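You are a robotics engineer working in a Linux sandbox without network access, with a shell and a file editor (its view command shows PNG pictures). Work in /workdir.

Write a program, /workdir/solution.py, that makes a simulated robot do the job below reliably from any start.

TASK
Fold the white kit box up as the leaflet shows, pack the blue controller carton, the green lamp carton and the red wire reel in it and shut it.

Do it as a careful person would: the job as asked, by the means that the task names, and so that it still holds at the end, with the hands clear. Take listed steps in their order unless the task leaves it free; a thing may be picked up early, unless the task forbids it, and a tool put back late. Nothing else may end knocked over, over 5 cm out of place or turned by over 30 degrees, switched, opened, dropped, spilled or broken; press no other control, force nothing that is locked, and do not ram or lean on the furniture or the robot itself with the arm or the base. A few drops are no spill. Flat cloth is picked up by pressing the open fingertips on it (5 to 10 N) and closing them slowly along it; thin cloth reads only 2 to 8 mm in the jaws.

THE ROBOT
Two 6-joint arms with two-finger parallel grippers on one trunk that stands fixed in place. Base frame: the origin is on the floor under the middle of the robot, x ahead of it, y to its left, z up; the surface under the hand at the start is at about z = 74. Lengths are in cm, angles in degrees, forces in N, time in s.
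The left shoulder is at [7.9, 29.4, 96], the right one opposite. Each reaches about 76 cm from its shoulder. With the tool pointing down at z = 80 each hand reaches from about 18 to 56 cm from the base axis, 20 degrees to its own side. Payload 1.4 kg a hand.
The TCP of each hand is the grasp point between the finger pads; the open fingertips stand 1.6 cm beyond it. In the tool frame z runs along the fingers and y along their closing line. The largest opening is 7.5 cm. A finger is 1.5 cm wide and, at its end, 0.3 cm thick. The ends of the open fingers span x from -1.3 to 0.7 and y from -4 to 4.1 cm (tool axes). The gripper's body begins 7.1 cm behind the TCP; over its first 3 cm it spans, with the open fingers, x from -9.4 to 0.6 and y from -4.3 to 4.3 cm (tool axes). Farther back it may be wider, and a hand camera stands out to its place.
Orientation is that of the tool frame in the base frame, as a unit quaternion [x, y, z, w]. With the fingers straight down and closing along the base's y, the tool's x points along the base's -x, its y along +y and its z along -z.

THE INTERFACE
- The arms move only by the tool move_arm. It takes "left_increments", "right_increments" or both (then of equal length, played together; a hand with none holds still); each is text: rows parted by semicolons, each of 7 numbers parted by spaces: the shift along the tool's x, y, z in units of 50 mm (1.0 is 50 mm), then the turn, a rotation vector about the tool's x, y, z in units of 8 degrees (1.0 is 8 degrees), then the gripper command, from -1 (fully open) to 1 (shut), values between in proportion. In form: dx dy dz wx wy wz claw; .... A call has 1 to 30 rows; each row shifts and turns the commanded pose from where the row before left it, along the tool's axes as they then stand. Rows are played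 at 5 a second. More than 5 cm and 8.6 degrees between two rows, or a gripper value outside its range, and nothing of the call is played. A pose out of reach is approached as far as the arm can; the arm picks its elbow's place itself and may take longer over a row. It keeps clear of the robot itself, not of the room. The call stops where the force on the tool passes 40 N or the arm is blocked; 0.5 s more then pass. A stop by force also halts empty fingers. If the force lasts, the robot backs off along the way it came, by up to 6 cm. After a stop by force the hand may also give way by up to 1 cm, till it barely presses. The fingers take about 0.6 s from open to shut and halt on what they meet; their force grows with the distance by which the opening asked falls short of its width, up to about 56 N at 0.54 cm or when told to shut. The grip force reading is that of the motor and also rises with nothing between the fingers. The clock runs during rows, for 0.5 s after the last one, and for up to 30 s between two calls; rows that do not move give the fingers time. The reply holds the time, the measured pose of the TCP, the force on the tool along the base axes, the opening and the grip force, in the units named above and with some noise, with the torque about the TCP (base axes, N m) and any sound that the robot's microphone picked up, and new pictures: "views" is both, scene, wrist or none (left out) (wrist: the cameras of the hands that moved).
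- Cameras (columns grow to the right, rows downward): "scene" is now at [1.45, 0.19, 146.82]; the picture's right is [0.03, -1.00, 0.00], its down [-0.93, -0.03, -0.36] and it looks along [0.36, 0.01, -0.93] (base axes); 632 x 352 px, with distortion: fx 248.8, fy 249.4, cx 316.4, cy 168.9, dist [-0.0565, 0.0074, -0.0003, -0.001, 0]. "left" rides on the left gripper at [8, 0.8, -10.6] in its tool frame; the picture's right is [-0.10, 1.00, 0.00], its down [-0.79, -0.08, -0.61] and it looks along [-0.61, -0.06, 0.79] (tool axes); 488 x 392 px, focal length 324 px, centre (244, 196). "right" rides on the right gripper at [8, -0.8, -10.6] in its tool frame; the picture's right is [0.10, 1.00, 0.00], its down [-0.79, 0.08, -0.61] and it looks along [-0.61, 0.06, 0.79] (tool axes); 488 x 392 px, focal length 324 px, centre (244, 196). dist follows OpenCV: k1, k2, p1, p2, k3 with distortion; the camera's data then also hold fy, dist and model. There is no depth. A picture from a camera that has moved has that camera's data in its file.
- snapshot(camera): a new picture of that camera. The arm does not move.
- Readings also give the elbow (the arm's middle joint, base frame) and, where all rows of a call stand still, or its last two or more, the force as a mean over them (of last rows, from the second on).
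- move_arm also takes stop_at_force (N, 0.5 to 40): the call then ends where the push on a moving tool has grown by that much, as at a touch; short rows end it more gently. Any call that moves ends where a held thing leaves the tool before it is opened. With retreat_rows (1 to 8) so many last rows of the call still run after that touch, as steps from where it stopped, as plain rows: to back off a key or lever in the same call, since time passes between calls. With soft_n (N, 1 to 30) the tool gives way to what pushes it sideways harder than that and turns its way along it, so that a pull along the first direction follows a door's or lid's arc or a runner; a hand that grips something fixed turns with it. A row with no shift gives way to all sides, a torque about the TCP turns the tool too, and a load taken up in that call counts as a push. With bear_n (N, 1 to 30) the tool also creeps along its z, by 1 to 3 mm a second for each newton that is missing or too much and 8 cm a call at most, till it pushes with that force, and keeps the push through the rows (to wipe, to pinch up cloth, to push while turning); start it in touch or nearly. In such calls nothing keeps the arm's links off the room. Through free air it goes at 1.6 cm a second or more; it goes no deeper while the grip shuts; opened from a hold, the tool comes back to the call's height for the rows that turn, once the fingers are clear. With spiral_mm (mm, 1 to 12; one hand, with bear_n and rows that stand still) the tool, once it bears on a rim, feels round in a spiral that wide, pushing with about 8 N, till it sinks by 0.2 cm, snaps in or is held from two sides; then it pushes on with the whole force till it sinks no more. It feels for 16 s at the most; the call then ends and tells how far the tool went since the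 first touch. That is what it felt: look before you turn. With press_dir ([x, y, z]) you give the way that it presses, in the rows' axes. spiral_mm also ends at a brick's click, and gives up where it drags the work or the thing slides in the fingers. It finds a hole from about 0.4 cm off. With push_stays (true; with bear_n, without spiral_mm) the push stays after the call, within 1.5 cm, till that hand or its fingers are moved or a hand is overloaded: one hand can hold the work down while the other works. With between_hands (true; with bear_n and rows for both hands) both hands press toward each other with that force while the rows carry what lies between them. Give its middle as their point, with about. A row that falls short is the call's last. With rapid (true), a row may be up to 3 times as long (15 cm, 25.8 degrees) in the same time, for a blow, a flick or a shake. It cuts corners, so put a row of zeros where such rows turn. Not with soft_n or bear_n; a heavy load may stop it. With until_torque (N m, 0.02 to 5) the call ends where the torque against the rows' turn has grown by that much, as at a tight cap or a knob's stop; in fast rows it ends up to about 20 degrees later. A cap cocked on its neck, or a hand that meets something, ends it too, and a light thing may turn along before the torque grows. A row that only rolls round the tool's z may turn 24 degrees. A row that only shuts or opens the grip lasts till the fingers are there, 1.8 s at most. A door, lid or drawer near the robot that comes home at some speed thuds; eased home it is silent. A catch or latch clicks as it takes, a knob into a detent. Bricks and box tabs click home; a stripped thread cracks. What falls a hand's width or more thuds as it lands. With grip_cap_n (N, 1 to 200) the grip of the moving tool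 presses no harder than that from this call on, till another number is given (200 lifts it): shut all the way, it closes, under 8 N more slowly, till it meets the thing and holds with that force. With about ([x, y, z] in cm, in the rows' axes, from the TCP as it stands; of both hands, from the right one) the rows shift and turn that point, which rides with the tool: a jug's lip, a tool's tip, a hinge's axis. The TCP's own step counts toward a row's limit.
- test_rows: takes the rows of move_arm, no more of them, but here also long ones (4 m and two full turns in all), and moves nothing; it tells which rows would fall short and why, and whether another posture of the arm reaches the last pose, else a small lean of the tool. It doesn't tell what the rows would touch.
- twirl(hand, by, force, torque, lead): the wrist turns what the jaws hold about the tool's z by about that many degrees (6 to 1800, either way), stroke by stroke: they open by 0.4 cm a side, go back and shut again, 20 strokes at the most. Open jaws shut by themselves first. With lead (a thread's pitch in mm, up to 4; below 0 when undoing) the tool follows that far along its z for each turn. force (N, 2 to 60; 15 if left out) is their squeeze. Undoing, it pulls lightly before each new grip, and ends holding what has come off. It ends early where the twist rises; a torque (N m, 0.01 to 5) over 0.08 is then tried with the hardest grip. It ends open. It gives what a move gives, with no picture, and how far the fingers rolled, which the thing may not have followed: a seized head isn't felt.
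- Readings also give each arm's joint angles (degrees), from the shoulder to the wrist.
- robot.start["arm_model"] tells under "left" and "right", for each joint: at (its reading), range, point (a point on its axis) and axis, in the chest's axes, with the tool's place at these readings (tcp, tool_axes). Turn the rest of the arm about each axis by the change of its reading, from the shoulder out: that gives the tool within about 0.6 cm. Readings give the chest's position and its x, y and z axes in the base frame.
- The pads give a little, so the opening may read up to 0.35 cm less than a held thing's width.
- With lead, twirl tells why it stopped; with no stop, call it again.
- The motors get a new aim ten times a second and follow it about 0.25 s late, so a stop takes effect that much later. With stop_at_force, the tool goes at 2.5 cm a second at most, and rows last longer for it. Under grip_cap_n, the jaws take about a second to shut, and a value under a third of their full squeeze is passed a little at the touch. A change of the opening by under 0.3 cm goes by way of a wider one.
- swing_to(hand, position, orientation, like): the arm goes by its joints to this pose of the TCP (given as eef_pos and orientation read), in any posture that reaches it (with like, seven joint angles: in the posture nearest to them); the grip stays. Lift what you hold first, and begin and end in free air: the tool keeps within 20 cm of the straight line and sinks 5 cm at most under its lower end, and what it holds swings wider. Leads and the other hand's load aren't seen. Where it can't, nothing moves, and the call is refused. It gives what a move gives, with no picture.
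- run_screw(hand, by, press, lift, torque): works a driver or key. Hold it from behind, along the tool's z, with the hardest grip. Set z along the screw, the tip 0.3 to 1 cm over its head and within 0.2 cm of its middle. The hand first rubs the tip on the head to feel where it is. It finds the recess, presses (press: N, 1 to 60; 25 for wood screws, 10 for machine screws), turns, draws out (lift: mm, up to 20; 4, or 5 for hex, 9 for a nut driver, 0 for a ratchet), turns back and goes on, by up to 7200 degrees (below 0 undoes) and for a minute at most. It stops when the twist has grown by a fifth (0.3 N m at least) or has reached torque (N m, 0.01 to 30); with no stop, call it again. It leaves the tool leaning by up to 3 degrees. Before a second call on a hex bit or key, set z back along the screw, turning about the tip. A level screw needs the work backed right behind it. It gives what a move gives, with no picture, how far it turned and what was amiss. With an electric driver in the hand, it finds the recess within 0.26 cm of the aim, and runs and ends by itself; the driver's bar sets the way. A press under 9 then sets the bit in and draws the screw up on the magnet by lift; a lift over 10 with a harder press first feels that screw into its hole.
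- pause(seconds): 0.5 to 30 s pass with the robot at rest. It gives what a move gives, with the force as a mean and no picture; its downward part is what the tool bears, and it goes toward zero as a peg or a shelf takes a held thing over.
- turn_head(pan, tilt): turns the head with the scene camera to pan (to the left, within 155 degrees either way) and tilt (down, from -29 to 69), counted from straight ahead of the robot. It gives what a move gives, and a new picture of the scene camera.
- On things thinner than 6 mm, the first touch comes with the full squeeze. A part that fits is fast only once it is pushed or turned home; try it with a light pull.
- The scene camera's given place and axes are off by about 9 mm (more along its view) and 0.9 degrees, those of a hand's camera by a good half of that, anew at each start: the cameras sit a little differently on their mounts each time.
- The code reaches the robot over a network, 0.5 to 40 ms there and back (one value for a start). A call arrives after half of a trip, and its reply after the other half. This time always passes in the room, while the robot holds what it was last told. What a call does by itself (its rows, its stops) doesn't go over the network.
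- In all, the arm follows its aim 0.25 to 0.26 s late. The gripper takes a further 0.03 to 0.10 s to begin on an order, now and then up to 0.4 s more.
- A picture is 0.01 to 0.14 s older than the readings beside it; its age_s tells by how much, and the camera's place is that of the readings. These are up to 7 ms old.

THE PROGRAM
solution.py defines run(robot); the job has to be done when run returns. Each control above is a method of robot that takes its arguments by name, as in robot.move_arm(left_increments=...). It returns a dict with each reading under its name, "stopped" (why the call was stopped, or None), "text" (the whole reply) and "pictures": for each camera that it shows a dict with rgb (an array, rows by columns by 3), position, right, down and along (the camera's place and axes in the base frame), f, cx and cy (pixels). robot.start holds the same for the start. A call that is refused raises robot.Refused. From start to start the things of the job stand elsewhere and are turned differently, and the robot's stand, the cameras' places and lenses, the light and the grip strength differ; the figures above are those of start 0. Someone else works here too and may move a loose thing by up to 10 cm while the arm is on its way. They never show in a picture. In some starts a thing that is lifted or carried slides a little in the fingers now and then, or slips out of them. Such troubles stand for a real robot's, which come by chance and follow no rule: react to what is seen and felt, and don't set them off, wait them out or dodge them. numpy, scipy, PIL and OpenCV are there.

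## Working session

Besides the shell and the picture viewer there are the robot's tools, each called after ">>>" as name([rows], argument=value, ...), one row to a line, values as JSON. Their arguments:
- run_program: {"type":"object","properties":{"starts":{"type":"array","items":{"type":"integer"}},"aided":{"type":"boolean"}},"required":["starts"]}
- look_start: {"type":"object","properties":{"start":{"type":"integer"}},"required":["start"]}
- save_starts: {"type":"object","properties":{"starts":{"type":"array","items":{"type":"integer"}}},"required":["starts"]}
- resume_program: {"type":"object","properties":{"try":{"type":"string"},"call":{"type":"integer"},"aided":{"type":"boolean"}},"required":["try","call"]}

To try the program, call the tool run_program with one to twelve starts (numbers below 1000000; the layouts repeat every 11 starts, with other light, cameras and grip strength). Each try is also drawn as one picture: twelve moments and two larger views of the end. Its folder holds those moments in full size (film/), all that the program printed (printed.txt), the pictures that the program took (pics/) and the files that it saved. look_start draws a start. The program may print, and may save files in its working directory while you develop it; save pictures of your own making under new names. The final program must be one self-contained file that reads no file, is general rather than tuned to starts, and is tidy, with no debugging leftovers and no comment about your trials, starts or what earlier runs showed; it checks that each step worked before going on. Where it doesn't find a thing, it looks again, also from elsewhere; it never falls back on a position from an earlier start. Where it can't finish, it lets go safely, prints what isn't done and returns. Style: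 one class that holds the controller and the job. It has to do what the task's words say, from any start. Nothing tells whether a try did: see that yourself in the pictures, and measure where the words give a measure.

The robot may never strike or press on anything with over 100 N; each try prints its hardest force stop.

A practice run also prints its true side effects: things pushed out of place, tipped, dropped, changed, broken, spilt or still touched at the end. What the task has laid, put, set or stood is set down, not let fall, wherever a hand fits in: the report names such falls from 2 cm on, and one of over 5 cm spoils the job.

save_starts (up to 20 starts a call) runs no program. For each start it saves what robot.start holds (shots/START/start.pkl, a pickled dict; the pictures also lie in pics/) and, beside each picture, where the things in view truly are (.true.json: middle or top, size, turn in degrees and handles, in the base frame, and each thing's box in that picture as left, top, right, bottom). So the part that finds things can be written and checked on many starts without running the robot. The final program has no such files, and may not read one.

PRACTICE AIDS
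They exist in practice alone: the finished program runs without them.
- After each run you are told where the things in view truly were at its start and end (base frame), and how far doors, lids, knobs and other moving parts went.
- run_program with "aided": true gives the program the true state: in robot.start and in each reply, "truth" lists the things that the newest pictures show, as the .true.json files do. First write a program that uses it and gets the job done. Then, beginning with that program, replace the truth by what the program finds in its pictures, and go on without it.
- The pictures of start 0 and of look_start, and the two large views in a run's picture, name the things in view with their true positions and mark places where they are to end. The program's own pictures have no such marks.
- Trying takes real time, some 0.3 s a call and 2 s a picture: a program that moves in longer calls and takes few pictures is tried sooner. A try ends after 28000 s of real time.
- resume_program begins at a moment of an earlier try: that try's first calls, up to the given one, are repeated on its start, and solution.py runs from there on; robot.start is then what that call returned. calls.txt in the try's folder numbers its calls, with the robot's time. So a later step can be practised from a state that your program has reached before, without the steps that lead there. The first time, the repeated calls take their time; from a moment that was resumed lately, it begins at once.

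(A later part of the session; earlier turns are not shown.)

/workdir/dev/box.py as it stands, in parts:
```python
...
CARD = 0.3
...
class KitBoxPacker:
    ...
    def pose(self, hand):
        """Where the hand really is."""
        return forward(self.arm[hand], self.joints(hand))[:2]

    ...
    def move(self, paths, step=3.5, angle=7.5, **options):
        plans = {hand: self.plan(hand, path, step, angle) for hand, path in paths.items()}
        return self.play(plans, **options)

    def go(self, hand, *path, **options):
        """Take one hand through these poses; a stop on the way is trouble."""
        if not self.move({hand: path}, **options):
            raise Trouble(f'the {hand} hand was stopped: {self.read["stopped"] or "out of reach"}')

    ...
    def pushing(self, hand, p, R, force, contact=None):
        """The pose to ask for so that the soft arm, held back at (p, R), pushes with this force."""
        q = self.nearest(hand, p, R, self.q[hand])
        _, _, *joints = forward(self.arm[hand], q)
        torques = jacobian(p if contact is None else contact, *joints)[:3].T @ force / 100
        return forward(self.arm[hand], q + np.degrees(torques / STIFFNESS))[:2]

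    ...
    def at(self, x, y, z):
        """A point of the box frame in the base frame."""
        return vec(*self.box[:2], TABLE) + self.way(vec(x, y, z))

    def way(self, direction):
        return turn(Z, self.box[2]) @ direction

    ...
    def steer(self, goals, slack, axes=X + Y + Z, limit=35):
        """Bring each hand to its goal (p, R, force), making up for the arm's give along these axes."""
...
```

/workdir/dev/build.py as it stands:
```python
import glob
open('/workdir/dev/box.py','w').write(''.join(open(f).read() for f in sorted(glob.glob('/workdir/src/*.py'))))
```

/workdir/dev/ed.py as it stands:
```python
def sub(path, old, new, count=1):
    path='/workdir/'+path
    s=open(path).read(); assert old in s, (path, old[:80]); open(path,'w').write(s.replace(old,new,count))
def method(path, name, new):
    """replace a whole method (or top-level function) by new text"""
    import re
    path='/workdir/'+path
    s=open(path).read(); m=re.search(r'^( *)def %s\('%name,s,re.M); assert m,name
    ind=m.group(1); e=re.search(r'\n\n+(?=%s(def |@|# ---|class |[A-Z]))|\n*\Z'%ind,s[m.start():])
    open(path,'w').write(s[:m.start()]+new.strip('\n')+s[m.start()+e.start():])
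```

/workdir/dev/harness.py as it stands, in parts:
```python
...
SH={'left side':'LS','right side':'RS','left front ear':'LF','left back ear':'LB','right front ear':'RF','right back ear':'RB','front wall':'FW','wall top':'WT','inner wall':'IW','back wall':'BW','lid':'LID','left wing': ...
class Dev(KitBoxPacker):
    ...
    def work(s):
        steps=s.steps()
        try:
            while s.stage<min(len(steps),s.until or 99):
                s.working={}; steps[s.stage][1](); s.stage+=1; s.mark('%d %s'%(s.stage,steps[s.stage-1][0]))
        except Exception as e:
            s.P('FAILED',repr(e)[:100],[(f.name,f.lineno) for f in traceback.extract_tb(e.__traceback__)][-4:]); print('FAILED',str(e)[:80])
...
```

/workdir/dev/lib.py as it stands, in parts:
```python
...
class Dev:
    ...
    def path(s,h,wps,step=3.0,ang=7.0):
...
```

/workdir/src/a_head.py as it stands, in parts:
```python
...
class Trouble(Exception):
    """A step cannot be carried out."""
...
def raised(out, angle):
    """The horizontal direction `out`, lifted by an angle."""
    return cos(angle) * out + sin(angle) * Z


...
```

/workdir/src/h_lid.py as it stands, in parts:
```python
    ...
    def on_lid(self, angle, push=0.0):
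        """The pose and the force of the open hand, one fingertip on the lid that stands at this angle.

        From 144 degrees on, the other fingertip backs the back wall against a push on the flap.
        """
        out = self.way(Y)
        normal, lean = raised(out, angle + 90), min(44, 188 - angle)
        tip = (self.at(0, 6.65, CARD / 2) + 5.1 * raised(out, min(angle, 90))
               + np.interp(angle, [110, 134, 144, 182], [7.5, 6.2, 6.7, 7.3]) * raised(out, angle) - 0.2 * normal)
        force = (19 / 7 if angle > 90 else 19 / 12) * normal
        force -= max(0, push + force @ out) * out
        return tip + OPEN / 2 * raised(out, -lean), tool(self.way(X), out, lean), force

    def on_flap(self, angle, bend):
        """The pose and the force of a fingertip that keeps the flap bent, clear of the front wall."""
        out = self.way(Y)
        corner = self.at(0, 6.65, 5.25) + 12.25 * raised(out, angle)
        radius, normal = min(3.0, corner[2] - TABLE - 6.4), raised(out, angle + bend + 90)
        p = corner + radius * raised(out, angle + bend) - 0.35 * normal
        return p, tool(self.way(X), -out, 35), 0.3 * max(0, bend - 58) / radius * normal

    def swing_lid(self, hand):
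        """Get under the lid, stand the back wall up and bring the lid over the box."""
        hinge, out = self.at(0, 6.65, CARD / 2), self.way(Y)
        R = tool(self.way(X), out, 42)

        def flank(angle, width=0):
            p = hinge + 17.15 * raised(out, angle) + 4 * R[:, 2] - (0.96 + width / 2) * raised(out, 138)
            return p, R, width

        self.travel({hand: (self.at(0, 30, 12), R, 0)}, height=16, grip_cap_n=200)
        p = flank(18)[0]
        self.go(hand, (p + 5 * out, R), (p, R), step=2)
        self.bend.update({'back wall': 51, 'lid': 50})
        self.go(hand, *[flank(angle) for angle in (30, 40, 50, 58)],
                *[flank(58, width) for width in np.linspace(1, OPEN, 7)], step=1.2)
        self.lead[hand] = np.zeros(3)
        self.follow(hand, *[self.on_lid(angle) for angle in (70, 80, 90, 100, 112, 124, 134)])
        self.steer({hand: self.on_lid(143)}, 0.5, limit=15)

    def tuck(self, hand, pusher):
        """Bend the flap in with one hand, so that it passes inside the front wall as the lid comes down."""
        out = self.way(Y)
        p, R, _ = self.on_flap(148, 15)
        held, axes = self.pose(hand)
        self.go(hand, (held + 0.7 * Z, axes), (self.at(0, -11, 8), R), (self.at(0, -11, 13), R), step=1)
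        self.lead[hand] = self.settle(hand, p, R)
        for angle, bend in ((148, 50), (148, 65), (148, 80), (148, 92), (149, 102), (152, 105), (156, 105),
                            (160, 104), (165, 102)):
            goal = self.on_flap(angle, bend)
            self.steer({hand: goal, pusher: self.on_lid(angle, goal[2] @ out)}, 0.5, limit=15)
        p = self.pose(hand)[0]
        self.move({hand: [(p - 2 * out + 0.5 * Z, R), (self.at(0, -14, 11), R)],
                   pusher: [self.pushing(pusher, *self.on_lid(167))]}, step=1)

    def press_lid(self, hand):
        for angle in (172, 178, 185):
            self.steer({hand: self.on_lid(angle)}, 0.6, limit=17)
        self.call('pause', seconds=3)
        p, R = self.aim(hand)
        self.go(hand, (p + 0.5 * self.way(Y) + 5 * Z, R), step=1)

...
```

```bash
cd /workdir && cat dev/lg.py; cat dev/harness.py | head -150; cat dev/wrapper.py; ls runs 2>/dev/null | tail -15; ls
```

```text
"""lg.py RUN_startS from to [keys] : log lines with only the named creases"""
import sys,re
run,a,b=sys.argv[1],int(sys.argv[2]),int(sys.argv[3]); keys=sys.argv[4].split(',') if len(sys.argv)>4 else []
for l in open('/workdir/runs/%s/log.txt'%run):
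    n=l.split(' ',1)[0]
    if n.isdigit() and a<=int(n)<=b:
        l=re.sub(r' ?\b(LS|RS|LF|LB|RF|RB|FW|WT|IW|BW|LID|LW|RW|FL)=-?\d+(\(-?\d+\))?',lambda m:m.group(0) if m.group(1) in keys else '',l.rstrip())
        l=re.sub(r'\[ +','[',re.sub(r' +',' ',l)).replace(' t0','').replace('. ]',']').replace('. ',' ')
        print(l[:170])
"""dev wrapper: logs against truth, checkpoints and resume"""
import sys,glob,pickle,time,traceback,os
sys.path.insert(0,'/workdir/dev')
from box import *
np.set_printoptions(precision=2,suppress=True,linewidth=200)
SH={'left side':'LS','right side':'RS','left front ear':'LF','left back ear':'LB','right front ear':'RF','right back ear':'RB','front wall':'FW','wall top':'WT','inner wall':'IW','back wall':'BW','lid':'LID','left wing':'LW','right wing':'RW','flap':'FL'}
class Dev(KitBoxPacker):
    last={}; until=None; watch=(); verbose=False
    def __init__(s,robot):
        s.f=open('log.txt','a'); s.t0=time.time()
        if 'arm_model' in robot.start and robot.start['clock']<0.01:
            s.n=0; s.T={}; s.stage=0; super().__init__(robot); s.note(robot.start)
        else:
            key=(round(robot.start['clock'],1),tuple(robot.start['left_eef_pos']),tuple(robot.start['right_eef_pos'])); best=None
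            for f in sorted(glob.glob('/workdir/runs/*/ck*.key')):
                k=pickle.load(open(f,'rb')); d=abs(k[0]-key[0])+norm(np.subtract(k[1],key[1]))+norm(np.subtract(k[2],key[2]))
                if best is None or d<=best[0]: best=d,f
            assert best[0]<0.6,best
            s.__dict__.update(pickle.load(open(best[1][:-4]+'.pkl','rb'))); s.robot=robot; s.P('resumed',best); s.__dict__.setdefault('lead',{h:np.zeros(3) for h in HANDS}); s.__dict__.setdefault('loose',set(ITEMS)); s.__dict__.setdefault('working',{}); s.__dict__.setdefault('carrying',None); s.__dict__.setdefault('reel_end',None); s.__dict__.setdefault('adrift',set(HANDS)); s.bend={k:v*(abs(v)>3.9) for k,v in s.bend.items()}
    def P(s,*a): print(s.n,*a,file=s.f,flush=True)
    def note(s,r):
        for t in r.get('truth') or []:
            s.T[t['name'].replace('white kit box ','').replace('lid wing','wing').replace('lid flap','flap').replace('white kit box','box')]=t
    def call(s,control,**kw):
        r=super().call(control,**kw); s.last=kw; s.n+=1; s.note(r)
        if control!='snapshot':
            for l in r['text'].split('\n'):
                if not l.startswith(('clock','left_','right_','chest','head pan','left joints','right joints','stops so far')): s.P('  !',l[:170])
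        if s.verbose and control!='snapshot' and kw.get('seconds')!=0.5: s.rep(sys._getframe(1).f_code.co_name)
        return r
    def rep(s,tag=''):
        st=[f.name for f in traceback.extract_stack() if f.filename.endswith('box.py') and f.name not in('call','play','move','go','persist')]
        b=s.T.get('box'); t=' '
        for h in HANDS if s.box is not None else ():
            p,R=s.pose(h); Rb=turn(Z,s.box[2])
            if p[2]<TABLE+14 and (h+'_increments' in s.last or 'seconds' in s.last or not s.verbose): t+='%s%s F%s w%.1f '%(h[0],((p-s.at(0,0,0))@Rb).round(1),(s.force(h)@Rb).round(0).astype(int),s.width(h))
        s.P('/'.join(st[-2:])+t+' '.join('%s=%.0f'%(SH[k],s.T[k]['now']) for k in s.watch if k in s.T and abs(s.T[k]['now'])>1.5),*(['B%.1f,%.1f,%d t%d'%(*b['centre'][:2],b['yaw'],b['tilt'])] if b else []))
    def view(s,name):
        v=super().view(name)
        pickle.dump(dict(name=v.name,p=v.p,R=v.R,lens=v.lens,dist=v.dist,mask=v.mask,rgb=v.rgb.astype(np.uint8),colours=s.colours[name],box=s.box,bend=dict(s.bend),T=dict(s.T)),open('v%04d.pkl'%s.n,'wb')); return v
    def compare(s):
        b=s.T.get('box')
        t='box %s'%s.box.round(1)+(' err %s'%vec(*(s.box[:2]-b['centre'][:2]),wrap(s.box[2]-b['yaw'])).round(1) if b else '')
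        return t+' '+' '.join('%s=%.0f%s'%(SH[k],v,'(%.0f)'%s.T[k]['now'] if k in s.T and abs(v-s.T[k]['now'])>2.5 else '') for k,v in s.bend.items() if abs(v)>3 or abs(s.T.get(k,{'now':0})['now'])>3)
    def look(s,*a,**kw):
        f=super().look(*a,**kw); s.P('look',''.join(c[0] for c in a),'%.2f'%f.share,s.compare()); return f
    def survey(s):
        super().survey(); s.P('survey',s.compare(),'edge',s.table_edge,'leaflet',s.leaflet)
    def calibrate(s):
        t=time.time(); super().calibrate(); s.P('calibrated',s.compare(),len(s.sightings[-1][1]),'tips',[len(v) for v in s.tips.values()],'%.0fs'%(time.time()-t),*[(s.nominal[h].at-s.arm[h].at).round(1) for h in HANDS])
    def find_item(s,view,name,height=0.):
        p=super().find_item(view,name,height); t=s.T.get(name)
        s.P('item',name[:4],view.name[0],None if p is None else p.round(1),'' if p is None or not t else 'err %s'%vec(*(p[:2]-t['centre'][:2]),0 if name==REEL else wrap(2*(p[2]-t['yaw']))/2).round(1)); return p
    def persist(s,action,*a,**kw):
        def logged(*a):
            try: return action(*a)
            except Trouble as e:
                s.P('TROUBLE',e,[f.name for f in traceback.extract_tb(e.__traceback__)][1:]); s.rep()
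                if getattr(s,'strict',False): raise RuntimeError(e)
                raise
        return super().persist(logged,*a,**kw)
    def mark(s,tag):
        s.call('pause',seconds=0.5); s.P('MARK',tag,'clock',s.read['clock'],'real %.0f'%(time.time()-s.t0))
        pickle.dump((round(s.read['clock'],1),tuple(s.read['left_eef_pos']),tuple(s.read['right_eef_pos'])),open('ck%04d.key'%s.n,'wb'))
        d={k:v for k,v in s.__dict__.items() if k not in('robot','f','t0','until','watch','verbose','strict')}; d['read']={k:v for k,v in s.read.items() if k not in('pictures','truth')}
        pickle.dump(d,open('ck%04d.pkl'%s.n,'wb'))
    def work(s):
        steps=s.steps()
        try:
            while s.stage<min(len(steps),s.until or 99):
                s.working={}; steps[s.stage][1](); s.stage+=1; s.mark('%d %s'%(s.stage,steps[s.stage-1][0]))
        except Exception as e:
            s.P('FAILED',repr(e)[:100],[(f.name,f.lineno) for f in traceback.extract_tb(e.__traceback__)][-4:]); print('FAILED',str(e)[:80])
class Dropper(Dev):
    """lets items go on the way into the box: drops = {name: [(x, y in box frame), ...]}"""
    drops={}
    def travel(s,goals,height=10,**kw):
        name=sys._getframe(1).f_locals.get('name')
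        if s.carrying and sys._getframe(1).f_code.co_name=='pack' and s.drops.get(name):
            (hand,(p,R,o)),=goals.items(); x,y,spin=s.drops[name].pop(0)
            super().travel({hand:(s.at(x,y,6.9),turn(Z,spin)@R,0)},height); s.carrying=None
            s.move({hand:[(*s.aim(hand),OPEN)]},wait=4); s.view('scene'); t=s.T[name]
            s.P('DROPPED',name[:4],(x,y),'->',((np.array(t['centre'])-s.at(0,0,0))@turn(Z,s.box[2])).round(1),'tilt',t['tilt'],'yaw',t['yaw'])
            raise Trouble('simulated slip')
        return super().travel(goals,height,**kw)
import sys; sys.path.insert(0,'/workdir/dev')
from harness import *
def run(robot):
    s=Dev(robot); s.verbose=True; s.watch=list(SH); s.work()
081_start59
082_start57
083_start57
084_start60
084_start61
084_start62
084_start63
084_start64
084_start65
084_start66
084_start67
084_start68
084_start69
084_start70
084_start71
dev
pics
runs
shots
solution.py
src
start0
tmp
```

```bash
cd /workdir && for s in 60 61 63 64 65; do echo "== $s"; python3 dev/lg.py 084_start$s 0 3000 BW,LID,FL | grep -v hardest | grep -E "tuck|press_lid" | tail -13 | cut -c1-140; done; ls runs/084_start62/film
```

```text
== 60
905 tuck/steer l[-0.2 -5 6.6] F[-1 -3 2] w0.0 r[-0.1 2.8 6.1] F[4 4 3] w7.5 BW=90 LID=67 FL=121 B36.0,1.6,-179
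906 tuck/steer l[-0.3 -5.1 6.3] F[0 -2 1] w0.0 r[-0.1 2.1 5.9] F[4 4 4] w7.5 BW=90 LID=69 FL=133 B36.0,2.2,-179
907 tuck/steer l[-0.2 -5 6.2] F[-1 -2 -2] w0.0 r[-0.2 2.3 5.8] F[-3 0 4] w7.5 BW=89 LID=71 FL=132 B36.0,2.2,-179
908 tuck/steer l[-0 -5.1 6.3] F[-4 -2 -3] w0.0 r[-0.1 2.6 5.6] F[-3 -1 4] w7.5 BW=86 LID=76 FL=128 B36.0,2.2,-179
909 shut_lid/tuck l[-0.3 -14 10.6] F[0 1 -1] w0.0 r[-0.3 3.1 5.9] F[2 0 3] w7.5 BW=86 LID=76 FL=94 B36.1,1.9,-179
910 press_lid/steer r[0.1 4.1 4.7] F[0 0 3] w7.5 BW=87 LID=85 FL=92 B36.1,1.8,-179
911 press_lid/steer r[0 4 4.8] F[2 1 2] w7.5 BW=87 LID=86 FL=92 B36.1,1.8,-179
912 press_lid/steer r[0.3 3.7 4.9] F[3 1 2] w7.5 BW=87 LID=86 FL=92 B36.0,1.9,-179
913 press_lid/steer r[0.1 3.2 5.1] F[3 2 0] w7.5 BW=87 LID=86 FL=92 B36.0,1.9,-179
914 press_lid/steer r[0 2.9 4.9] F[2 2 2] w7.5 BW=89 LID=87 FL=92 B36.0,1.9,-179
915 press_lid/steer r[0 2.9 4.5] F[3 2 3] w7.5 BW=90 LID=93 FL=87 B36.0,1.9,-179
916 shut_lid/press_lid l[-0.2 -14 10.8] F[-1 1 -2] w0.0 r[0.1 2.9 4.5] F[1 1 4] w7.5 BW=90 LID=93 FL=87 B36.0,1.9,-179
917 shut_lid/press_lid r[0 3.9 8.8] F[0 -1 -1] w7.5 BW=88 LID=94 FL=86 B36.0,1.9,-179
== 61
910 tuck/steer l[-0 -5 6.5] F[0 -2 1] w0.0 r[-0 2.8 6.1] F[2 4 1] w7.5 BW=90 LID=69 FL=122 B36.8,2.1,-179
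911 tuck/steer l[-0.2 -5 6.3] F[4 -4 0] w0.0 r[-0.2 2.2 6.1] F[2 5 2] w7.5 BW=90 LID=71 FL=132 B36.9,2.6,-179
912 tuck/steer l[-0.2 -5 6.3] F[-3 0 -2] w0.0 r[-0.1 2.2 6] F[-3 2 8] w7.5 BW=90 LID=71 FL=132 B36.9,2.6,-179
913 tuck/steer l[-0.1 -5.1 6.3] F[-4 -1 -3] w0.0 r[-0 2.4 5.7] F[-2 0 4] w7.5 BW=90 LID=72 FL=130 B36.9,2.6,-179
914 tuck/steer l[-0.1 -5.1 6.3] F[-4 -1 -4] w0.0 r[-0 2.7 5.6] F[-2 0 4] w7.5 BW=86 LID=77 FL=127 B36.9,2.6,-179
915 shut_lid/tuck l[-0.2 -13.9 10.7] F[0 1 -2] w0.0 r[-0.2 2.9 5.9] F[3 1 2] w7.5 BW=86 LID=77 FL=94 B37.0,2.6,-179
916 press_lid/steer r[0.1 4.1 4.7] F[0 -1 4] w7.5 BW=87 LID=87 FL=91 B36.9,2.3,-179
917 press_lid/steer r[0.1 4 4.7] F[3 2 2] w7.5 BW=87 LID=89 FL=90 B36.9,2.2,-179
918 press_lid/steer r[0.2 3.6 4.9] F[3 3 1] w7.5 BW=87 LID=89 FL=90 B36.9,2.2,-179
919 press_lid/steer r[-0.1 3 4.9] F[3 2 2] w7.5 BW=88 LID=90 FL=90 B36.9,2.3,-179
920 press_lid/steer r[-0 2.9 4.6] F[1 3 4] w7.5 BW=90 LID=93 FL=88 B36.9,2.3,-179
921 shut_lid/press_lid l[-0.1 -14 10.7] F[0 1 -1] w0.0 r[-0 2.8 4.7] F[1 1 6] w7.5 BW=90 LID=93 FL=88 B36.9,2.3,-179
922 shut_lid/press_lid r[0.1 3.7 8.8] F[-1 0 -1] w7.5 BW=88 LID=93 FL=86 B36.9,2.3,-179
== 63
1025 tuck/steer l[-0.2 -4.8 7.4] F[1 -3 1] w0.0 r[-0 3.1 6.3] F[3 4 2] w7.5 BW=90 LID=64 FL=120 B36.3,2.3,179
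1026 tuck/steer l[-0.2 -5.1 6.5] F[2 -3 2] w0.0 r[-0 2.9 6.1] F[2 4 2] w7.5 BW=90 LID=68 FL=118 B36.3,2.4,179
1027 tuck/steer l[-0.2 -5 6.4] F[-1 -4 0] w0.0 r[-0.1 2.1 6.1] F[2 6 4] w7.5 BW=90 LID=69 FL=133 B36.4,3.1,180
1028 tuck/steer l[-0.2 -5 6.2] F[-3 -2 -3] w0.0 r[-0.1 2.2 5.8] F[-2 1 8] w7.5 BW=90 LID=71 FL=132 B36.3,3.1,180
1029 tuck/steer l[0 -5.1 6.2] F[-3 -1 -2] w0.0 r[-0.1 2.6 5.4] F[-3 0 4] w7.5 BW=86 LID=78 FL=129 B36.3,3.1,180
1030 shut_lid/tuck l[-0.3 -14.1 10.7] F[0 0 -2] w0.0 r[-0.1 2.9 5.8] F[1 1 2] w7.5 BW=86 LID=77 FL=94 B36.3,3.0,180
1031 press_lid/steer r[0 4.3 4.7] F[0 -1 3] w7.5 BW=87 LID=86 FL=92 B36.3,2.9,180
1032 press_lid/steer r[0.1 4 4.7] F[2 3 3] w7.5 BW=87 LID=87 FL=91 B36.3,2.9,180
1033 press_lid/steer r[0.2 3.7 4.9] F[3 3 2] w7.5 BW=87 LID=86 FL=92 B36.3,3.0,180
1034 press_lid/steer r[0 2.9 4.9] F[2 2 2] w7.5 BW=90 LID=88 FL=92 B36.3,3.0,180
1035 press_lid/steer r[0 2.8 4.6] F[3 1 4] w7.5 BW=90 LID=93 FL=88 B36.3,3.0,180
1036 shut_lid/press_lid l[-0.2 -14.1 10.8] F[0 0 0] w0.0 r[0.1 2.9 4.6] F[1 3 7] w7.5 BW=90 LID=93 FL=88 B36.3,3.0,180
1037 shut_lid/press_lid r[0.1 3.7 8.8] F[0 -1 -2] w7.5 BW=88 LID=95 FL=85 B36.3,3.0,180
== 64
883 tuck/steer l[-0.3 -4.7 7.4] F[1 -3 2] w0.0 r[-0.1 3.1 6.3] F[-1 3 2] w7.5 BW=90 LID=64 FL=120 B35.5,1.8,180
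884 tuck/steer l[-0.3 -4.9 6.5] F[1 -1 2] w0.0 r[-0.1 2.8 6.1] F[2 3 2] w7.5 BW=90 LID=67 FL=121 B35.5,2.0,-180
885 tuck/steer l[-0.3 -5 6.4] F[2 -3 -1] w0.0 r[-0 2.1 6.1] F[3 5 4] w7.5 BW=90 LID=69 FL=133 B35.5,2.7,180
886 tuck/steer l[-0.2 -5.1 6.2] F[-3 -1 -2] w0.0 r[-0.1 2.3 5.9] F[1 1 5] w7.5 BW=89 LID=71 FL=132 B35.5,2.7,180
887 tuck/steer l[-0.1 -5 6.3] F[-4 -1 -3] w0.0 r[-0 2.6 5.6] F[-1 0 6] w7.5 BW=86 LID=76 FL=129 B35.5,2.7,180
888 shut_lid/tuck l[-0.1 -14 10.5] F[0 0 -1] w0.0 r[-0.1 2.7 5.8] F[2 1 2] w7.5 BW=86 LID=78 FL=94 B35.5,2.6,180
889 press_lid/steer r[0 4 4.5] F[0 -1 4] w7.5 BW=87 LID=88 FL=91 B35.4,2.4,180
890 press_lid/steer r[0.2 4 4.7] F[1 2 1] w7.5 BW=87 LID=88 FL=91 B35.4,2.4,180
891 press_lid/steer r[0.2 3.7 5] F[2 2 1] w7.5 BW=87 LID=88 FL=91 B35.4,2.4,180
892 press_lid/steer r[-0.1 3 4.9] F[2 2 3] w7.5 BW=88 LID=89 FL=91 B35.4,2.4,180
893 press_lid/steer r[-0 2.8 4.6] F[1 2 5] w7.5 BW=90 LID=93 FL=88 B35.4,2.4,180
894 shut_lid/press_lid l[-0.1 -14.1 10.6] F[-1 -1 -1] w0.0 r[0 2.9 4.6] F[1 3 6] w7.5 BW=90 LID=93 FL=88 B35.4,2.4,180
895 shut_lid/press_lid r[0.2 3.8 8.8] F[-1 -1 -3] w7.5 BW=88 LID=95 FL=85 B35.4,2.4,180
== 65
979 tuck/steer l[-0.2 -4.7 7.4] F[1 -2 2] w0.0 r[0 3.1 6.3] F[2 4 1] w7.5 BW=90 LID=64 FL=124 B36.1,1.6,179
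980 tuck/steer l[-0.2 -4.9 6.6] F[0 -3 2] w0.0 r[0 2.9 6.1] F[3 3 2] w7.5 BW=90 LID=67 FL=122 B36.1,1.7,179
981 tuck/steer l[-0.3 -5 6.3] F[-2 -2 -2] w0.0 r[0.1 2.1 6] F[2 7 6] w7.5 BW=90 LID=69 FL=133 B36.1,2.3,180
982 tuck/steer l[-0.2 -5.1 6.2] F[-3 -2 -3] w0.0 r[-0 2.2 5.9] F[0 1 6] w7.5 BW=90 LID=70 FL=133 B36.1,2.3,180
983 tuck/steer l[-0 -5.1 6.3] F[-3 0 -3] w0.0 r[-0.1 2.6 5.6] F[-2 0 5] w7.5 BW=88 LID=74 FL=130 B36.1,2.3,180
984 shut_lid/tuck l[-0.1 -14.1 10.7] F[-1 1 -2] w0.0 r[-0 2.8 5.9] F[1 1 3] w7.5 BW=86 LID=77 FL=94 B36.2,2.2,180
985 press_lid/steer r[-0 4.1 4.6] F[0 0 4] w7.5 BW=87 LID=87 FL=91 B36.1,1.9,180
986 press_lid/steer r[0 4 4.8] F[3 3 2] w7.5 BW=87 LID=87 FL=91 B36.1,1.9,180
987 press_lid/steer r[0.1 3.7 4.9] F[2 2 1] w7.5 BW=87 LID=87 FL=91 B36.1,2.0,179
988 press_lid/steer r[0.1 3 4.9] F[2 2 2] w7.5 BW=90 LID=87 FL=93 B36.1,2.2,179
989 press_lid/steer r[0.1 3 4.7] F[2 2 7] w7.5 BW=90 LID=93 FL=88 B36.1,2.2,179
990 shut_lid/press_lid l[-0.1 -14.1 10.8] F[-1 0 -1] w0.0 r[0.1 3 4.7] F[2 3 6] w7.5 BW=90 LID=93 FL=88 B36.1,2.2,179
991 shut_lid/press_lid r[0.2 3.6 8.8] F[0 -1 -1] w7.5 BW=88 LID=93 FL=87 B36.1,2.2,179
00_0s.png
01_558s.png
02_1070s.png
03_1255s.png
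04_1402s.png
05_1466s.png
06_1632s.png
07_1690s.png
08_1748s.png
09_1801s.png
10_1859s.png
11_1915s.png
```

```bash
cd /workdir && cat > tmp/e1.py <<'EOF'
import sys; sys.path.insert(0,'dev')
from ed import *
f='src/h_lid.py'
sub(f,'''        From 144 degrees on, the other fingertip backs the back wall against a push on the flap.
        """
        out = self.way(Y)
        normal, lean = raised(out, angle + 90), min(44, 188 - angle)
        tip = (self.at(0, 6.65, CARD / 2) + 5.1 * raised(out, min(angle, 90))
               + np.interp(angle, [110, 134, 144, 182], [7.5, 6.2, 6.7, 7.3]) * raised(out, angle) - 0.2 * normal)
''','''        The other fingertip comes down well behind the back wall, and from 144 degrees on it backs
        that wall against a push on the flap.
        """
        out = self.way(Y)
        normal, lean = raised(out, angle + 90), min(44, 188 - angle)
        radius = np.interp(angle, [100, 112, 122, 134, 144, 182], [7.5, 5.8, 4.9, 5.6, 6.7, 7.3])
        tip = (self.at(0, 6.65, CARD / 2) + 5.1 * raised(out, min(angle, 90)) + radius * raised(out, angle)
               - 0.2 * normal)
''')
sub(f,'0.3 * max(0, bend - 58) / radius * normal','0.1 * max(0, bend - 58) * normal')
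sub(f,'''(70, 80, 90, 100, 112, 124, 134)])
        self.steer({hand: self.on_lid(143)}, 0.5, limit=15)
''','''(70, 80, 90, 100, 112)])
        for angle in (122, 134, 143):
            self.steer({hand: self.on_lid(angle)}, 0.6, limit=15)
''')
sub(f,'''                            (160, 104), (165, 102)):
            goal = self.on_flap(angle, bend)
            self.steer({hand: goal, pusher: self.on_lid(angle, goal[2] @ out)}, 0.5, limit=15)
        p = self.pose(hand)[0]
        self.move({hand: [(p - 2 * out + 0.5 * Z, R), (self.at(0, -14, 11), R)],
                   pusher: [self.pushing(pusher, *self.on_lid(167))]}, step=1)
''','''                            (160, 104), (163, 102), (166, 98)):
            goal, give = self.on_flap(angle, bend), np.interp(angle, [156, 163], [0, 4])
            self.steer({hand: goal, pusher: self.on_lid(angle + give, goal[2] @ out)}, 0.5, limit=15)
        self.go(hand, (self.pose(hand)[0] - 2 * out + 0.5 * Z, R), (self.at(0, -14, 11), R), step=1)
''')
sub(f,'for angle in (172, 178, 185):','for angle in (174, 180, 185):')
EOF
python3 tmp/e1.py && python3 dev/build.py && cat > solution.py <<'EOF'
import sys; sys.path.insert(0,'/workdir/dev')
from harness import *
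def run(robot):
    s=Dev(robot); s.verbose=True; s.watch=list(SH); s.work()
EOF
for s in 60 61 62 63 64 65 66 67 68 69 70 71; do grep "MARK 12" runs/084_start$s/log.txt | cut -c1-60; done
```

```text
847 MARK 12 pack the red wire reel clock 1362.8 real 1211
853 MARK 12 pack the red wire reel clock 1349.3 real 1221
931 MARK 12 pack the red wire reel clock 1465.4 real 1307
967 MARK 12 pack the red wire reel clock 1523.7 real 1375
828 MARK 12 pack the red wire reel clock 1308.9 real 1170
924 MARK 12 pack the red wire reel clock 1409.1 real 1282
848 MARK 12 pack the red wire reel clock 1337.8 real 1219
971 MARK 12 pack the red wire reel clock 1475.4 real 1350
905 MARK 12 pack the red wire reel clock 1421.1 real 1273
912 MARK 12 pack the red wire reel clock 1402.7 real 1270
912 MARK 12 pack the red wire reel clock 1398.2 real 1262
851 MARK 12 pack the red wire reel clock 1337.0 real 1208
```

>>> resume_program(try="084_start62", call=931, aided=true)

```text
start 62: the program ran to its end; ended at 1590 s after 76 calls; force stops 0; side effects: none; picture: runs/085_start62/film.png
truly, at the start (base frame, cm): white kit box middle [49.0, -3.1, 74.1], turned -178.0 degrees; blue controller carton middle [34.0, 22.0, 74.9], turned 58.0 degrees; white kit box inside top [49.0, -3.2, 74.3], turned -178.0 degrees; green lamp carton middle [30.5, -11.0, 74.9], turned 61.0 degrees; red wire reel middle [38.3, -33.2, 74.9], turned 127.0 degrees; white kit box right front ear middle [37.6, 5.9, 74.1], turned to -0.0 degrees (shut 90.0, open 0.0); white kit box right side middle [37.8, -3.4, 74.1], turned to -0.0 degrees (shut 90.0, open 0.0); white kit box right back ear middle [38.1, -12.6, 74.1], turned to 0.0 degrees (shut 90.0, open 0.0); white kit box right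 lid wing middle [39.4, -21.6, 74.1], turned to 0.0 degrees (shut 90.0, open 0.0); white kit box front wall middle [48.8, 6.1, 74.1], turned to -0.0 degrees (shut 90.0, open 0.0); white kit box wall top middle [48.7, 9.0, 74.1], turned to -0.0 degrees (shut 90.0, open 0.0); white kit box inner wall middle [48.6, 11.9, 74.1], turned to -0.0 degrees (shut 90.0, open 0.0); white kit box back wall middle [49.3, -12.3, 74.1], turned to -0.0 degrees (shut 90.0, open 0.0); white kit box lid middle [49.5, -21.0, 74.1], turned to -0.0 degrees (shut 90.0, open 0.0); white kit box lid flap middle [49.7, -29.2, 74.1], turned to 0.0 degrees (shut 90.0, open 0.0); white kit box left front ear middle [60.0, 6.5, 74.1], turned to -0.0 degrees (shut 90.0, open 0.0)
truly, at the end (base frame, cm): white kit box middle [35.8, 1.9, 74.1], turned -179.0 degrees; blue controller carton middle [39.5, 1.3, 75.2], turned -89.0 degrees; white kit box inside top [35.8, 1.7, 74.3], turned -179.0 degrees; green lamp carton middle [32.9, 4.2, 75.2], turned 1.0 degrees; red wire reel middle [32.1, -1.0, 75.2], turned -116.0 degrees; white kit box wall top middle [35.6, 8.3, 79.3], turned to 82.5 degrees (shut 90.0, open 0.0); white kit box front wall middle [35.6, 8.6, 76.7], turned to 89.5 degrees (shut 90.0, open 0.0); white kit box inner wall middle [35.6, 7.9, 76.8], turned to 96.6 degrees (shut 90.0, open 0.0); white kit box lid flap middle [35.7, 7.4, 76.7], turned to 85.4 degrees (shut 90.0, open 0.0); white kit box back wall middle [35.9, -4.9, 76.7], turned to 87.7 degrees (shut 90.0, open 0.0); white kit box right back ear middle [30.1, -4.6, 76.7], turned to 89.5 degrees (shut 90.0, open 0.0); white kit box lid middle [35.8, 1.2, 79.0], turned to 94.4 degrees (shut 90.0, open 0.0); white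 kit box right side middle [27.1, 1.7, 76.7], turned to 89.7 degrees (shut 90.0, open 0.0); white kit box right lid wing middle [27.7, 1.3, 77.1], turned to 94.0 degrees (shut 90.0, open 0.0); white kit box left back ear middle [41.7, -4.3, 76.7], turned to 89.5 degrees (shut 90.0, open 0.0); white kit box left side middle [44.4, 2.1, 76.7], turned to 90.0 degrees (shut 90.0, open 0.0)
truly, parts that move: white kit box right front ear turns from 90 (shut) to 0 (open) degrees: -0 at the start, -53.9 to 159.3 on the way, 89.6 at the end; white kit box right side turns from 90 (shut) to 0 (open) degrees: -0 at the start, -0 to 153.5 on the way, 89.7 at the end; white kit box right back ear turns from 90 (shut) to 0 (open) degrees: 0 at the start, -53.9 to 159.5 on the way, 89.5 at the end; white kit box right lid wing turns from 90 (shut) to 0 (open) degrees: 0 at the start, 0 to 164.7 on the way, 94 at the end; white kit box front wall turns from 90 (shut) to 0 (open) degrees: -0 at the start, -0.2 to 91.1 on the way, 89.5 at the end; white kit box wall top turns from 90 (shut) to 0 (open) degrees: -0 at the start, -1.3 to 86.3 on the way, 82.5 at the end; white kit box inner wall turns from 90 (shut) to 0 (open) degrees: -0 at the start, -0 to 108.4 on the way, 96.6 at the end; white kit box back wall turns from 90 (shut) to 0 (open) degrees: -0 at the start, -1.3 to 90.5 on the way, 87.7 at the end
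```

```bash
cd /workdir && python3 dev/lg.py 085_start62 968 1040 BW,LID,FL | grep -v hardest | cut -c1-150
```

```text
968 swing_lid/travel r[0.1 30 12.2] F[1 0 1] w0.0 BW=23 FL=59 B35.3,1.2,-180
969 shut_lid/swing_lid r[0.2 21.1 1.8] F[-3 0 -1] w0.0 BW=23 FL=59 B35.3,1.2,-180
970 shut_lid/swing_lid r[-0.2 16.7 8.6] F[1 0 1] w7.5 BW=55 LID=7 FL=59 B35.3,1.2,-180
971 follow/steer r[0.1 14 9.2] F[-2 2 -1] w7.5 BW=66 LID=7 FL=59 B35.3,1.2,-180
972 follow/steer r[0.1 11.6 9.9] F[0 2 -2] w7.5 BW=77 LID=7 FL=59 B35.3,1.2,-180
973 follow/steer r[-0 9.2 10.4] F[3 1 0] w7.5 BW=88 LID=7 FL=59 B35.3,1.2,-180
974 follow/steer r[0 8 10.3] F[1 2 1] w7.5 BW=90 LID=10 FL=59 B35.3,1.2,-180
975 follow/steer r[-0.1 7 8.7] F[-1 1 3] w7.5 BW=90 LID=21 FL=59 B35.3,1.2,-180
976 swing_lid/steer r[-0.1 6.6 7.4] F[0 2 4] w7.5 BW=90 LID=28 FL=59 B35.3,1.2,-180
977 swing_lid/steer r[-0 6.7 6.9] F[0 1 4] w7.5 BW=90 LID=31 FL=59 B35.3,1.2,-180
978 swing_lid/steer r[-0 5.7 6.3] F[0 3 2] w7.5 BW=90 LID=43 FL=59 B35.3,1.2,-180
979 swing_lid/steer r[0.2 4.4 6.3] F[3 3 3] w7.5 BW=90 LID=52 FL=59 B35.3,1.2,-180
980 shut_lid/tuck l[-0.2 -11 12.8] F[-1 2 -2] w0.0 BW=90 LID=52 FL=59 B35.3,1.3,-180
981 tuck/settle l[0.4 -6.5 13.1] F[3 0 0] w0.0 BW=90 LID=52 FL=59 B35.3,1.3,-180
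982 tuck/settle l[-0 -6.5 13] F[3 0 1] w0.0 BW=90 LID=52 FL=59 B35.3,1.3,-180
983 tuck/steer l[-0 -6.7 11.4] F[0 0 2] w0.0 r[-0.3 3.5 6.4] F[3 0 0] w7.5 BW=90 LID=53 FL=67 B35.6,2.3,-179
984 tuck/steer l[0.1 -6.4 10.4] F[0 -1 3] w0.0 r[-0 3.8 6.2] F[-3 -1 -1] w7.5 BW=89 LID=57 FL=75 B35.7,2.2,-179
985 tuck/steer l[0 -5.8 9.6] F[0 -2 2] w0.0 r[-0.1 3.8 6.4] F[-2 -1 -2] w7.5 BW=85 LID=64 FL=79 B35.7,1.7,-180
986 tuck/steer l[-0 -5.3 9.2] F[1 -2 2] w0.0 r[0 3.7 6.3] F[-2 1 -2] w7.5 BW=84 LID=65 FL=92 B35.7,1.7,-180
987 tuck/steer l[-0 -4.7 8.8] F[2 -4 2] w0.0 r[-0 3.6 6.4] F[-1 3 -1] w7.5 BW=84 LID=65 FL=107 B35.7,1.7,-180
988 tuck/steer l[-0.1 -4.8 8.1] F[1 -2 2] w0.0 r[-0.1 3.2 6.5] F[-1 4 1] w7.5 BW=87 LID=62 FL=115 B35.9,1.9,-179
989 tuck/steer l[-0.1 -4.9 7.3] F[0 -2 2] w0.0 r[-0.2 2.9 6.4] F[3 4 1] w7.5 BW=90 LID=61 FL=121 B35.9,1.9,-179
990 tuck/steer l[-0.2 -4.9 7.3] F[0 -3 0] w0.0 r[-0.1 2.9 6.3] F[-1 2 4] w7.5 BW=90 LID=62 FL=120 B35.9,1.9,-179
991 tuck/steer l[-0.1 -5.2 6.4] F[0 -2 0] w0.0 r[-0.1 2.6 6] F[3 3 4] w7.5 BW=90 LID=67 FL=122 B35.8,2.0,-179
992 tuck/steer l[-0 -5.2 6.3] F[-2 -2 0] w0.0 r[0 2.9 5.8] F[-2 0 5] w7.5 BW=87 LID=72 FL=117 B35.8,2.0,-179
993 tuck/steer l[0 -5.4 6.2] F[-1 -1 -1] w0.0 r[-0 2.7 5.5] F[2 3 4] w7.5 BW=89 LID=74 FL=121 B35.8,2.0,-179
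994 tuck/steer l[-0.1 -5.5 6.2] F[0 -2 -3] w0.0 r[-0 2.8 5.3] F[1 3 5] w7.5 BW=87 LID=78 FL=117 B35.8,2.0,-179
995 shut_lid/tuck l[-0 -13.9 10.8] F[0 0 -2] w0.0 BW=86 LID=81 FL=94 B35.8,2.0,-179
996 press_lid/steer r[0.1 3.8 4.6] F[2 0 3] w7.5 BW=87 LID=87 FL=91 B35.8,1.9,-179
997 press_lid/steer r[0.2 4 4.7] F[3 2 1] w7.5 BW=87 LID=88 FL=91 B35.8,1.9,-179
998 press_lid/steer r[0.1 3.4 4.9] F[3 1 1] w7.5 BW=87 LID=88 FL=91 B35.8,1.9,-179
999 press_lid/steer r[-0 3 4.8] F[2 2 2] w7.5 BW=89 LID=89 FL=91 B35.8,1.9,-179
1000 press_lid/steer r[-0 2.9 4.4] F[3 2 3] w7.5 BW=90 LID=93 FL=87 B35.8,1.9,-179
1001 shut_lid/press_lid l[0.1 -14 10.9] F[-1 1 0] w0.0 r[0 3 4.4] F[2 3 4] w7.5 BW=90 LID=93 FL=87 B35.8,1.9,-179
1002 shut_lid/press_lid r[0.1 3.7 8.8] F[0 0 -2] w7.5 BW=88 LID=94 FL=85 B35.8,1.9,-179
1003 retire/travel BW=88 LID=94 FL=85 B35.8,1.9,-179
1004 <lambda>/shut_lid BW=88 LID=94 FL=85 B35.8,1.9,-179
1006 look 0.68 box [35.8 2.3 -178.8] err [-0 0.4 0.2] BW=87 LID=95 FL=86
1007 MARK 13 shut the lid clock 1589.8 real 114
```

```bash
cd /workdir && cat >> dev/harness.py <<'EOF'
class Redo(Dev):
    """gives up after the first tucks, to try the second attempt at the lid"""
    fails=1
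    def press_lid(s,hand):
        if s.fails>0:
            s.fails-=1; raise Trouble('simulated jam')
        super().press_lid(hand)
EOF
cat > solution.py <<'EOF'
import sys; sys.path.insert(0,'/workdir/dev')
from harness import *
def run(robot):
    s=Redo(robot); s.fails=2; s.verbose=True; s.watch=list(SH); s.work()
EOF
```

```text
(no output)
```

>>> resume_program(try="084_start62", call=931, aided=true)

```text
start 62: the program ran to its end; ended at 1670 s after 122 calls; force stops 0; side effects: none; picture: runs/086_start62/film.png
truly, at the start (base frame, cm): white kit box middle [49.0, -3.1, 74.1], turned -178.0 degrees; blue controller carton middle [34.0, 22.0, 74.9], turned 58.0 degrees; white kit box inside top [49.0, -3.2, 74.3], turned -178.0 degrees; green lamp carton middle [30.5, -11.0, 74.9], turned 61.0 degrees; red wire reel middle [38.3, -33.2, 74.9], turned 127.0 degrees; white kit box right front ear middle [37.6, 5.9, 74.1], turned to -0.0 degrees (shut 90.0, open 0.0); white kit box right side middle [37.8, -3.4, 74.1], turned to -0.0 degrees (shut 90.0, open 0.0); white kit box right back ear middle [38.1, -12.6, 74.1], turned to 0.0 degrees (shut 90.0, open 0.0); white kit box right lid wing middle [39.4, -21.6, 74.1], turned to 0.0 degrees (shut 90.0, open 0.0); white kit box front wall middle [48.8, 6.1, 74.1], turned to -0.0 degrees (shut 90.0, open 0.0); white kit box wall top middle [48.7, 9.0, 74.1], turned to -0.0 degrees (shut 90.0, open 0.0); white kit box inner wall middle [48.6, 11.9, 74.1], turned to -0.0 degrees (shut 90.0, open 0.0); white kit box back wall middle [49.3, -12.3, 74.1], turned to -0.0 degrees (shut 90.0, open 0.0); white kit box lid middle [49.5, -21.0, 74.1], turned to -0.0 degrees (shut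 90.0, open 0.0); white kit box lid flap middle [49.7, -29.2, 74.1], turned to 0.0 degrees (shut 90.0, open 0.0); white kit box left front ear middle [60.0, 6.5, 74.1], turned to -0.0 degrees (shut 90.0, open 0.0)
truly, at the end (base frame, cm): white kit box middle [35.6, 2.0, 74.1], turned -180.0 degrees; blue controller carton middle [39.4, 1.3, 75.2], turned -89.0 degrees; white kit box inside top [35.6, 1.9, 74.3], turned -180.0 degrees; green lamp carton middle [32.8, 4.3, 75.2], turned 1.0 degrees; red wire reel middle [32.0, -0.9, 75.2], turned -117.0 degrees; white kit box wall top middle [35.6, 8.4, 79.3], turned to 82.5 degrees (shut 90.0, open 0.0); white kit box lid flap middle [35.6, 7.4, 80.0], turned to 93.7 degrees (shut 90.0, open 0.0); white kit box front wall middle [35.6, 8.7, 76.7], turned to 89.5 degrees (shut 90.0, open 0.0); white kit box inner wall middle [35.6, 8.0, 76.8], turned to 96.6 degrees (shut 90.0, open 0.0); white kit box back wall middle [35.7, -4.8, 76.7], turned to 86.3 degrees (shut 90.0, open 0.0); white kit box right back ear middle [29.9, -4.4, 76.7], turned to 89.3 degrees (shut 90.0, open 0.0); white kit box lid middle [35.6, 1.0, 80.7], turned to 80.3 degrees (shut 90.0, open 0.0); white kit box right lid wing middle [27.6, 1.7, 78.9], turned to 94.4 degrees (shut 90.0, open 0.0); white kit box left back ear middle [41.5, -4.3, 76.7], turned to 89.4 degrees (shut 90.0, open 0.0); white kit box right side middle [26.9, 2.0, 76.7], turned to 89.0 degrees (shut 90.0, open 0.0); white kit box left lid wing middle [43.8, 1.8, 78.9], turned to 90.7 degrees (shut 90.0, open 0.0)
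truly, parts that move: white kit box right front ear turns from 90 (shut) to 0 (open) degrees: -0 at the start, -0 to -0 on the way, -0 at the end; white kit box right side turns from 90 (shut) to 0 (open) degrees: -0 at the start, -0 to 89.1 on the way, 89 at the end; white kit box right back ear turns from 90 (shut) to 0 (open) degrees: 0 at the start, 0 to 90.1 on the way, 89.3 at the end; white kit box right lid wing turns from 90 (shut) to 0 (open) degrees: 0 at the start, 0 to 97.2 on the way, 94.4 at the end; white kit box front wall turns from 90 (shut) to 0 (open) degrees: -0 at the start, -0 to 90.6 on the way, 89.5 at the end; white kit box wall top turns from 90 (shut) to 0 (open) degrees: -0 at the start, -0 to 82.5 on the way, 82.5 at the end; white kit box inner wall turns from 90 (shut) to 0 (open) degrees: -0 at the start, -0 to 96.6 on the way, 96.6 at the end; white kit box back wall turns from 90 (shut) to 0 (open) degrees: -0 at the start, -0 to 90.5 on the way, 86.3 at the end
FAILED the right hand is held back
```

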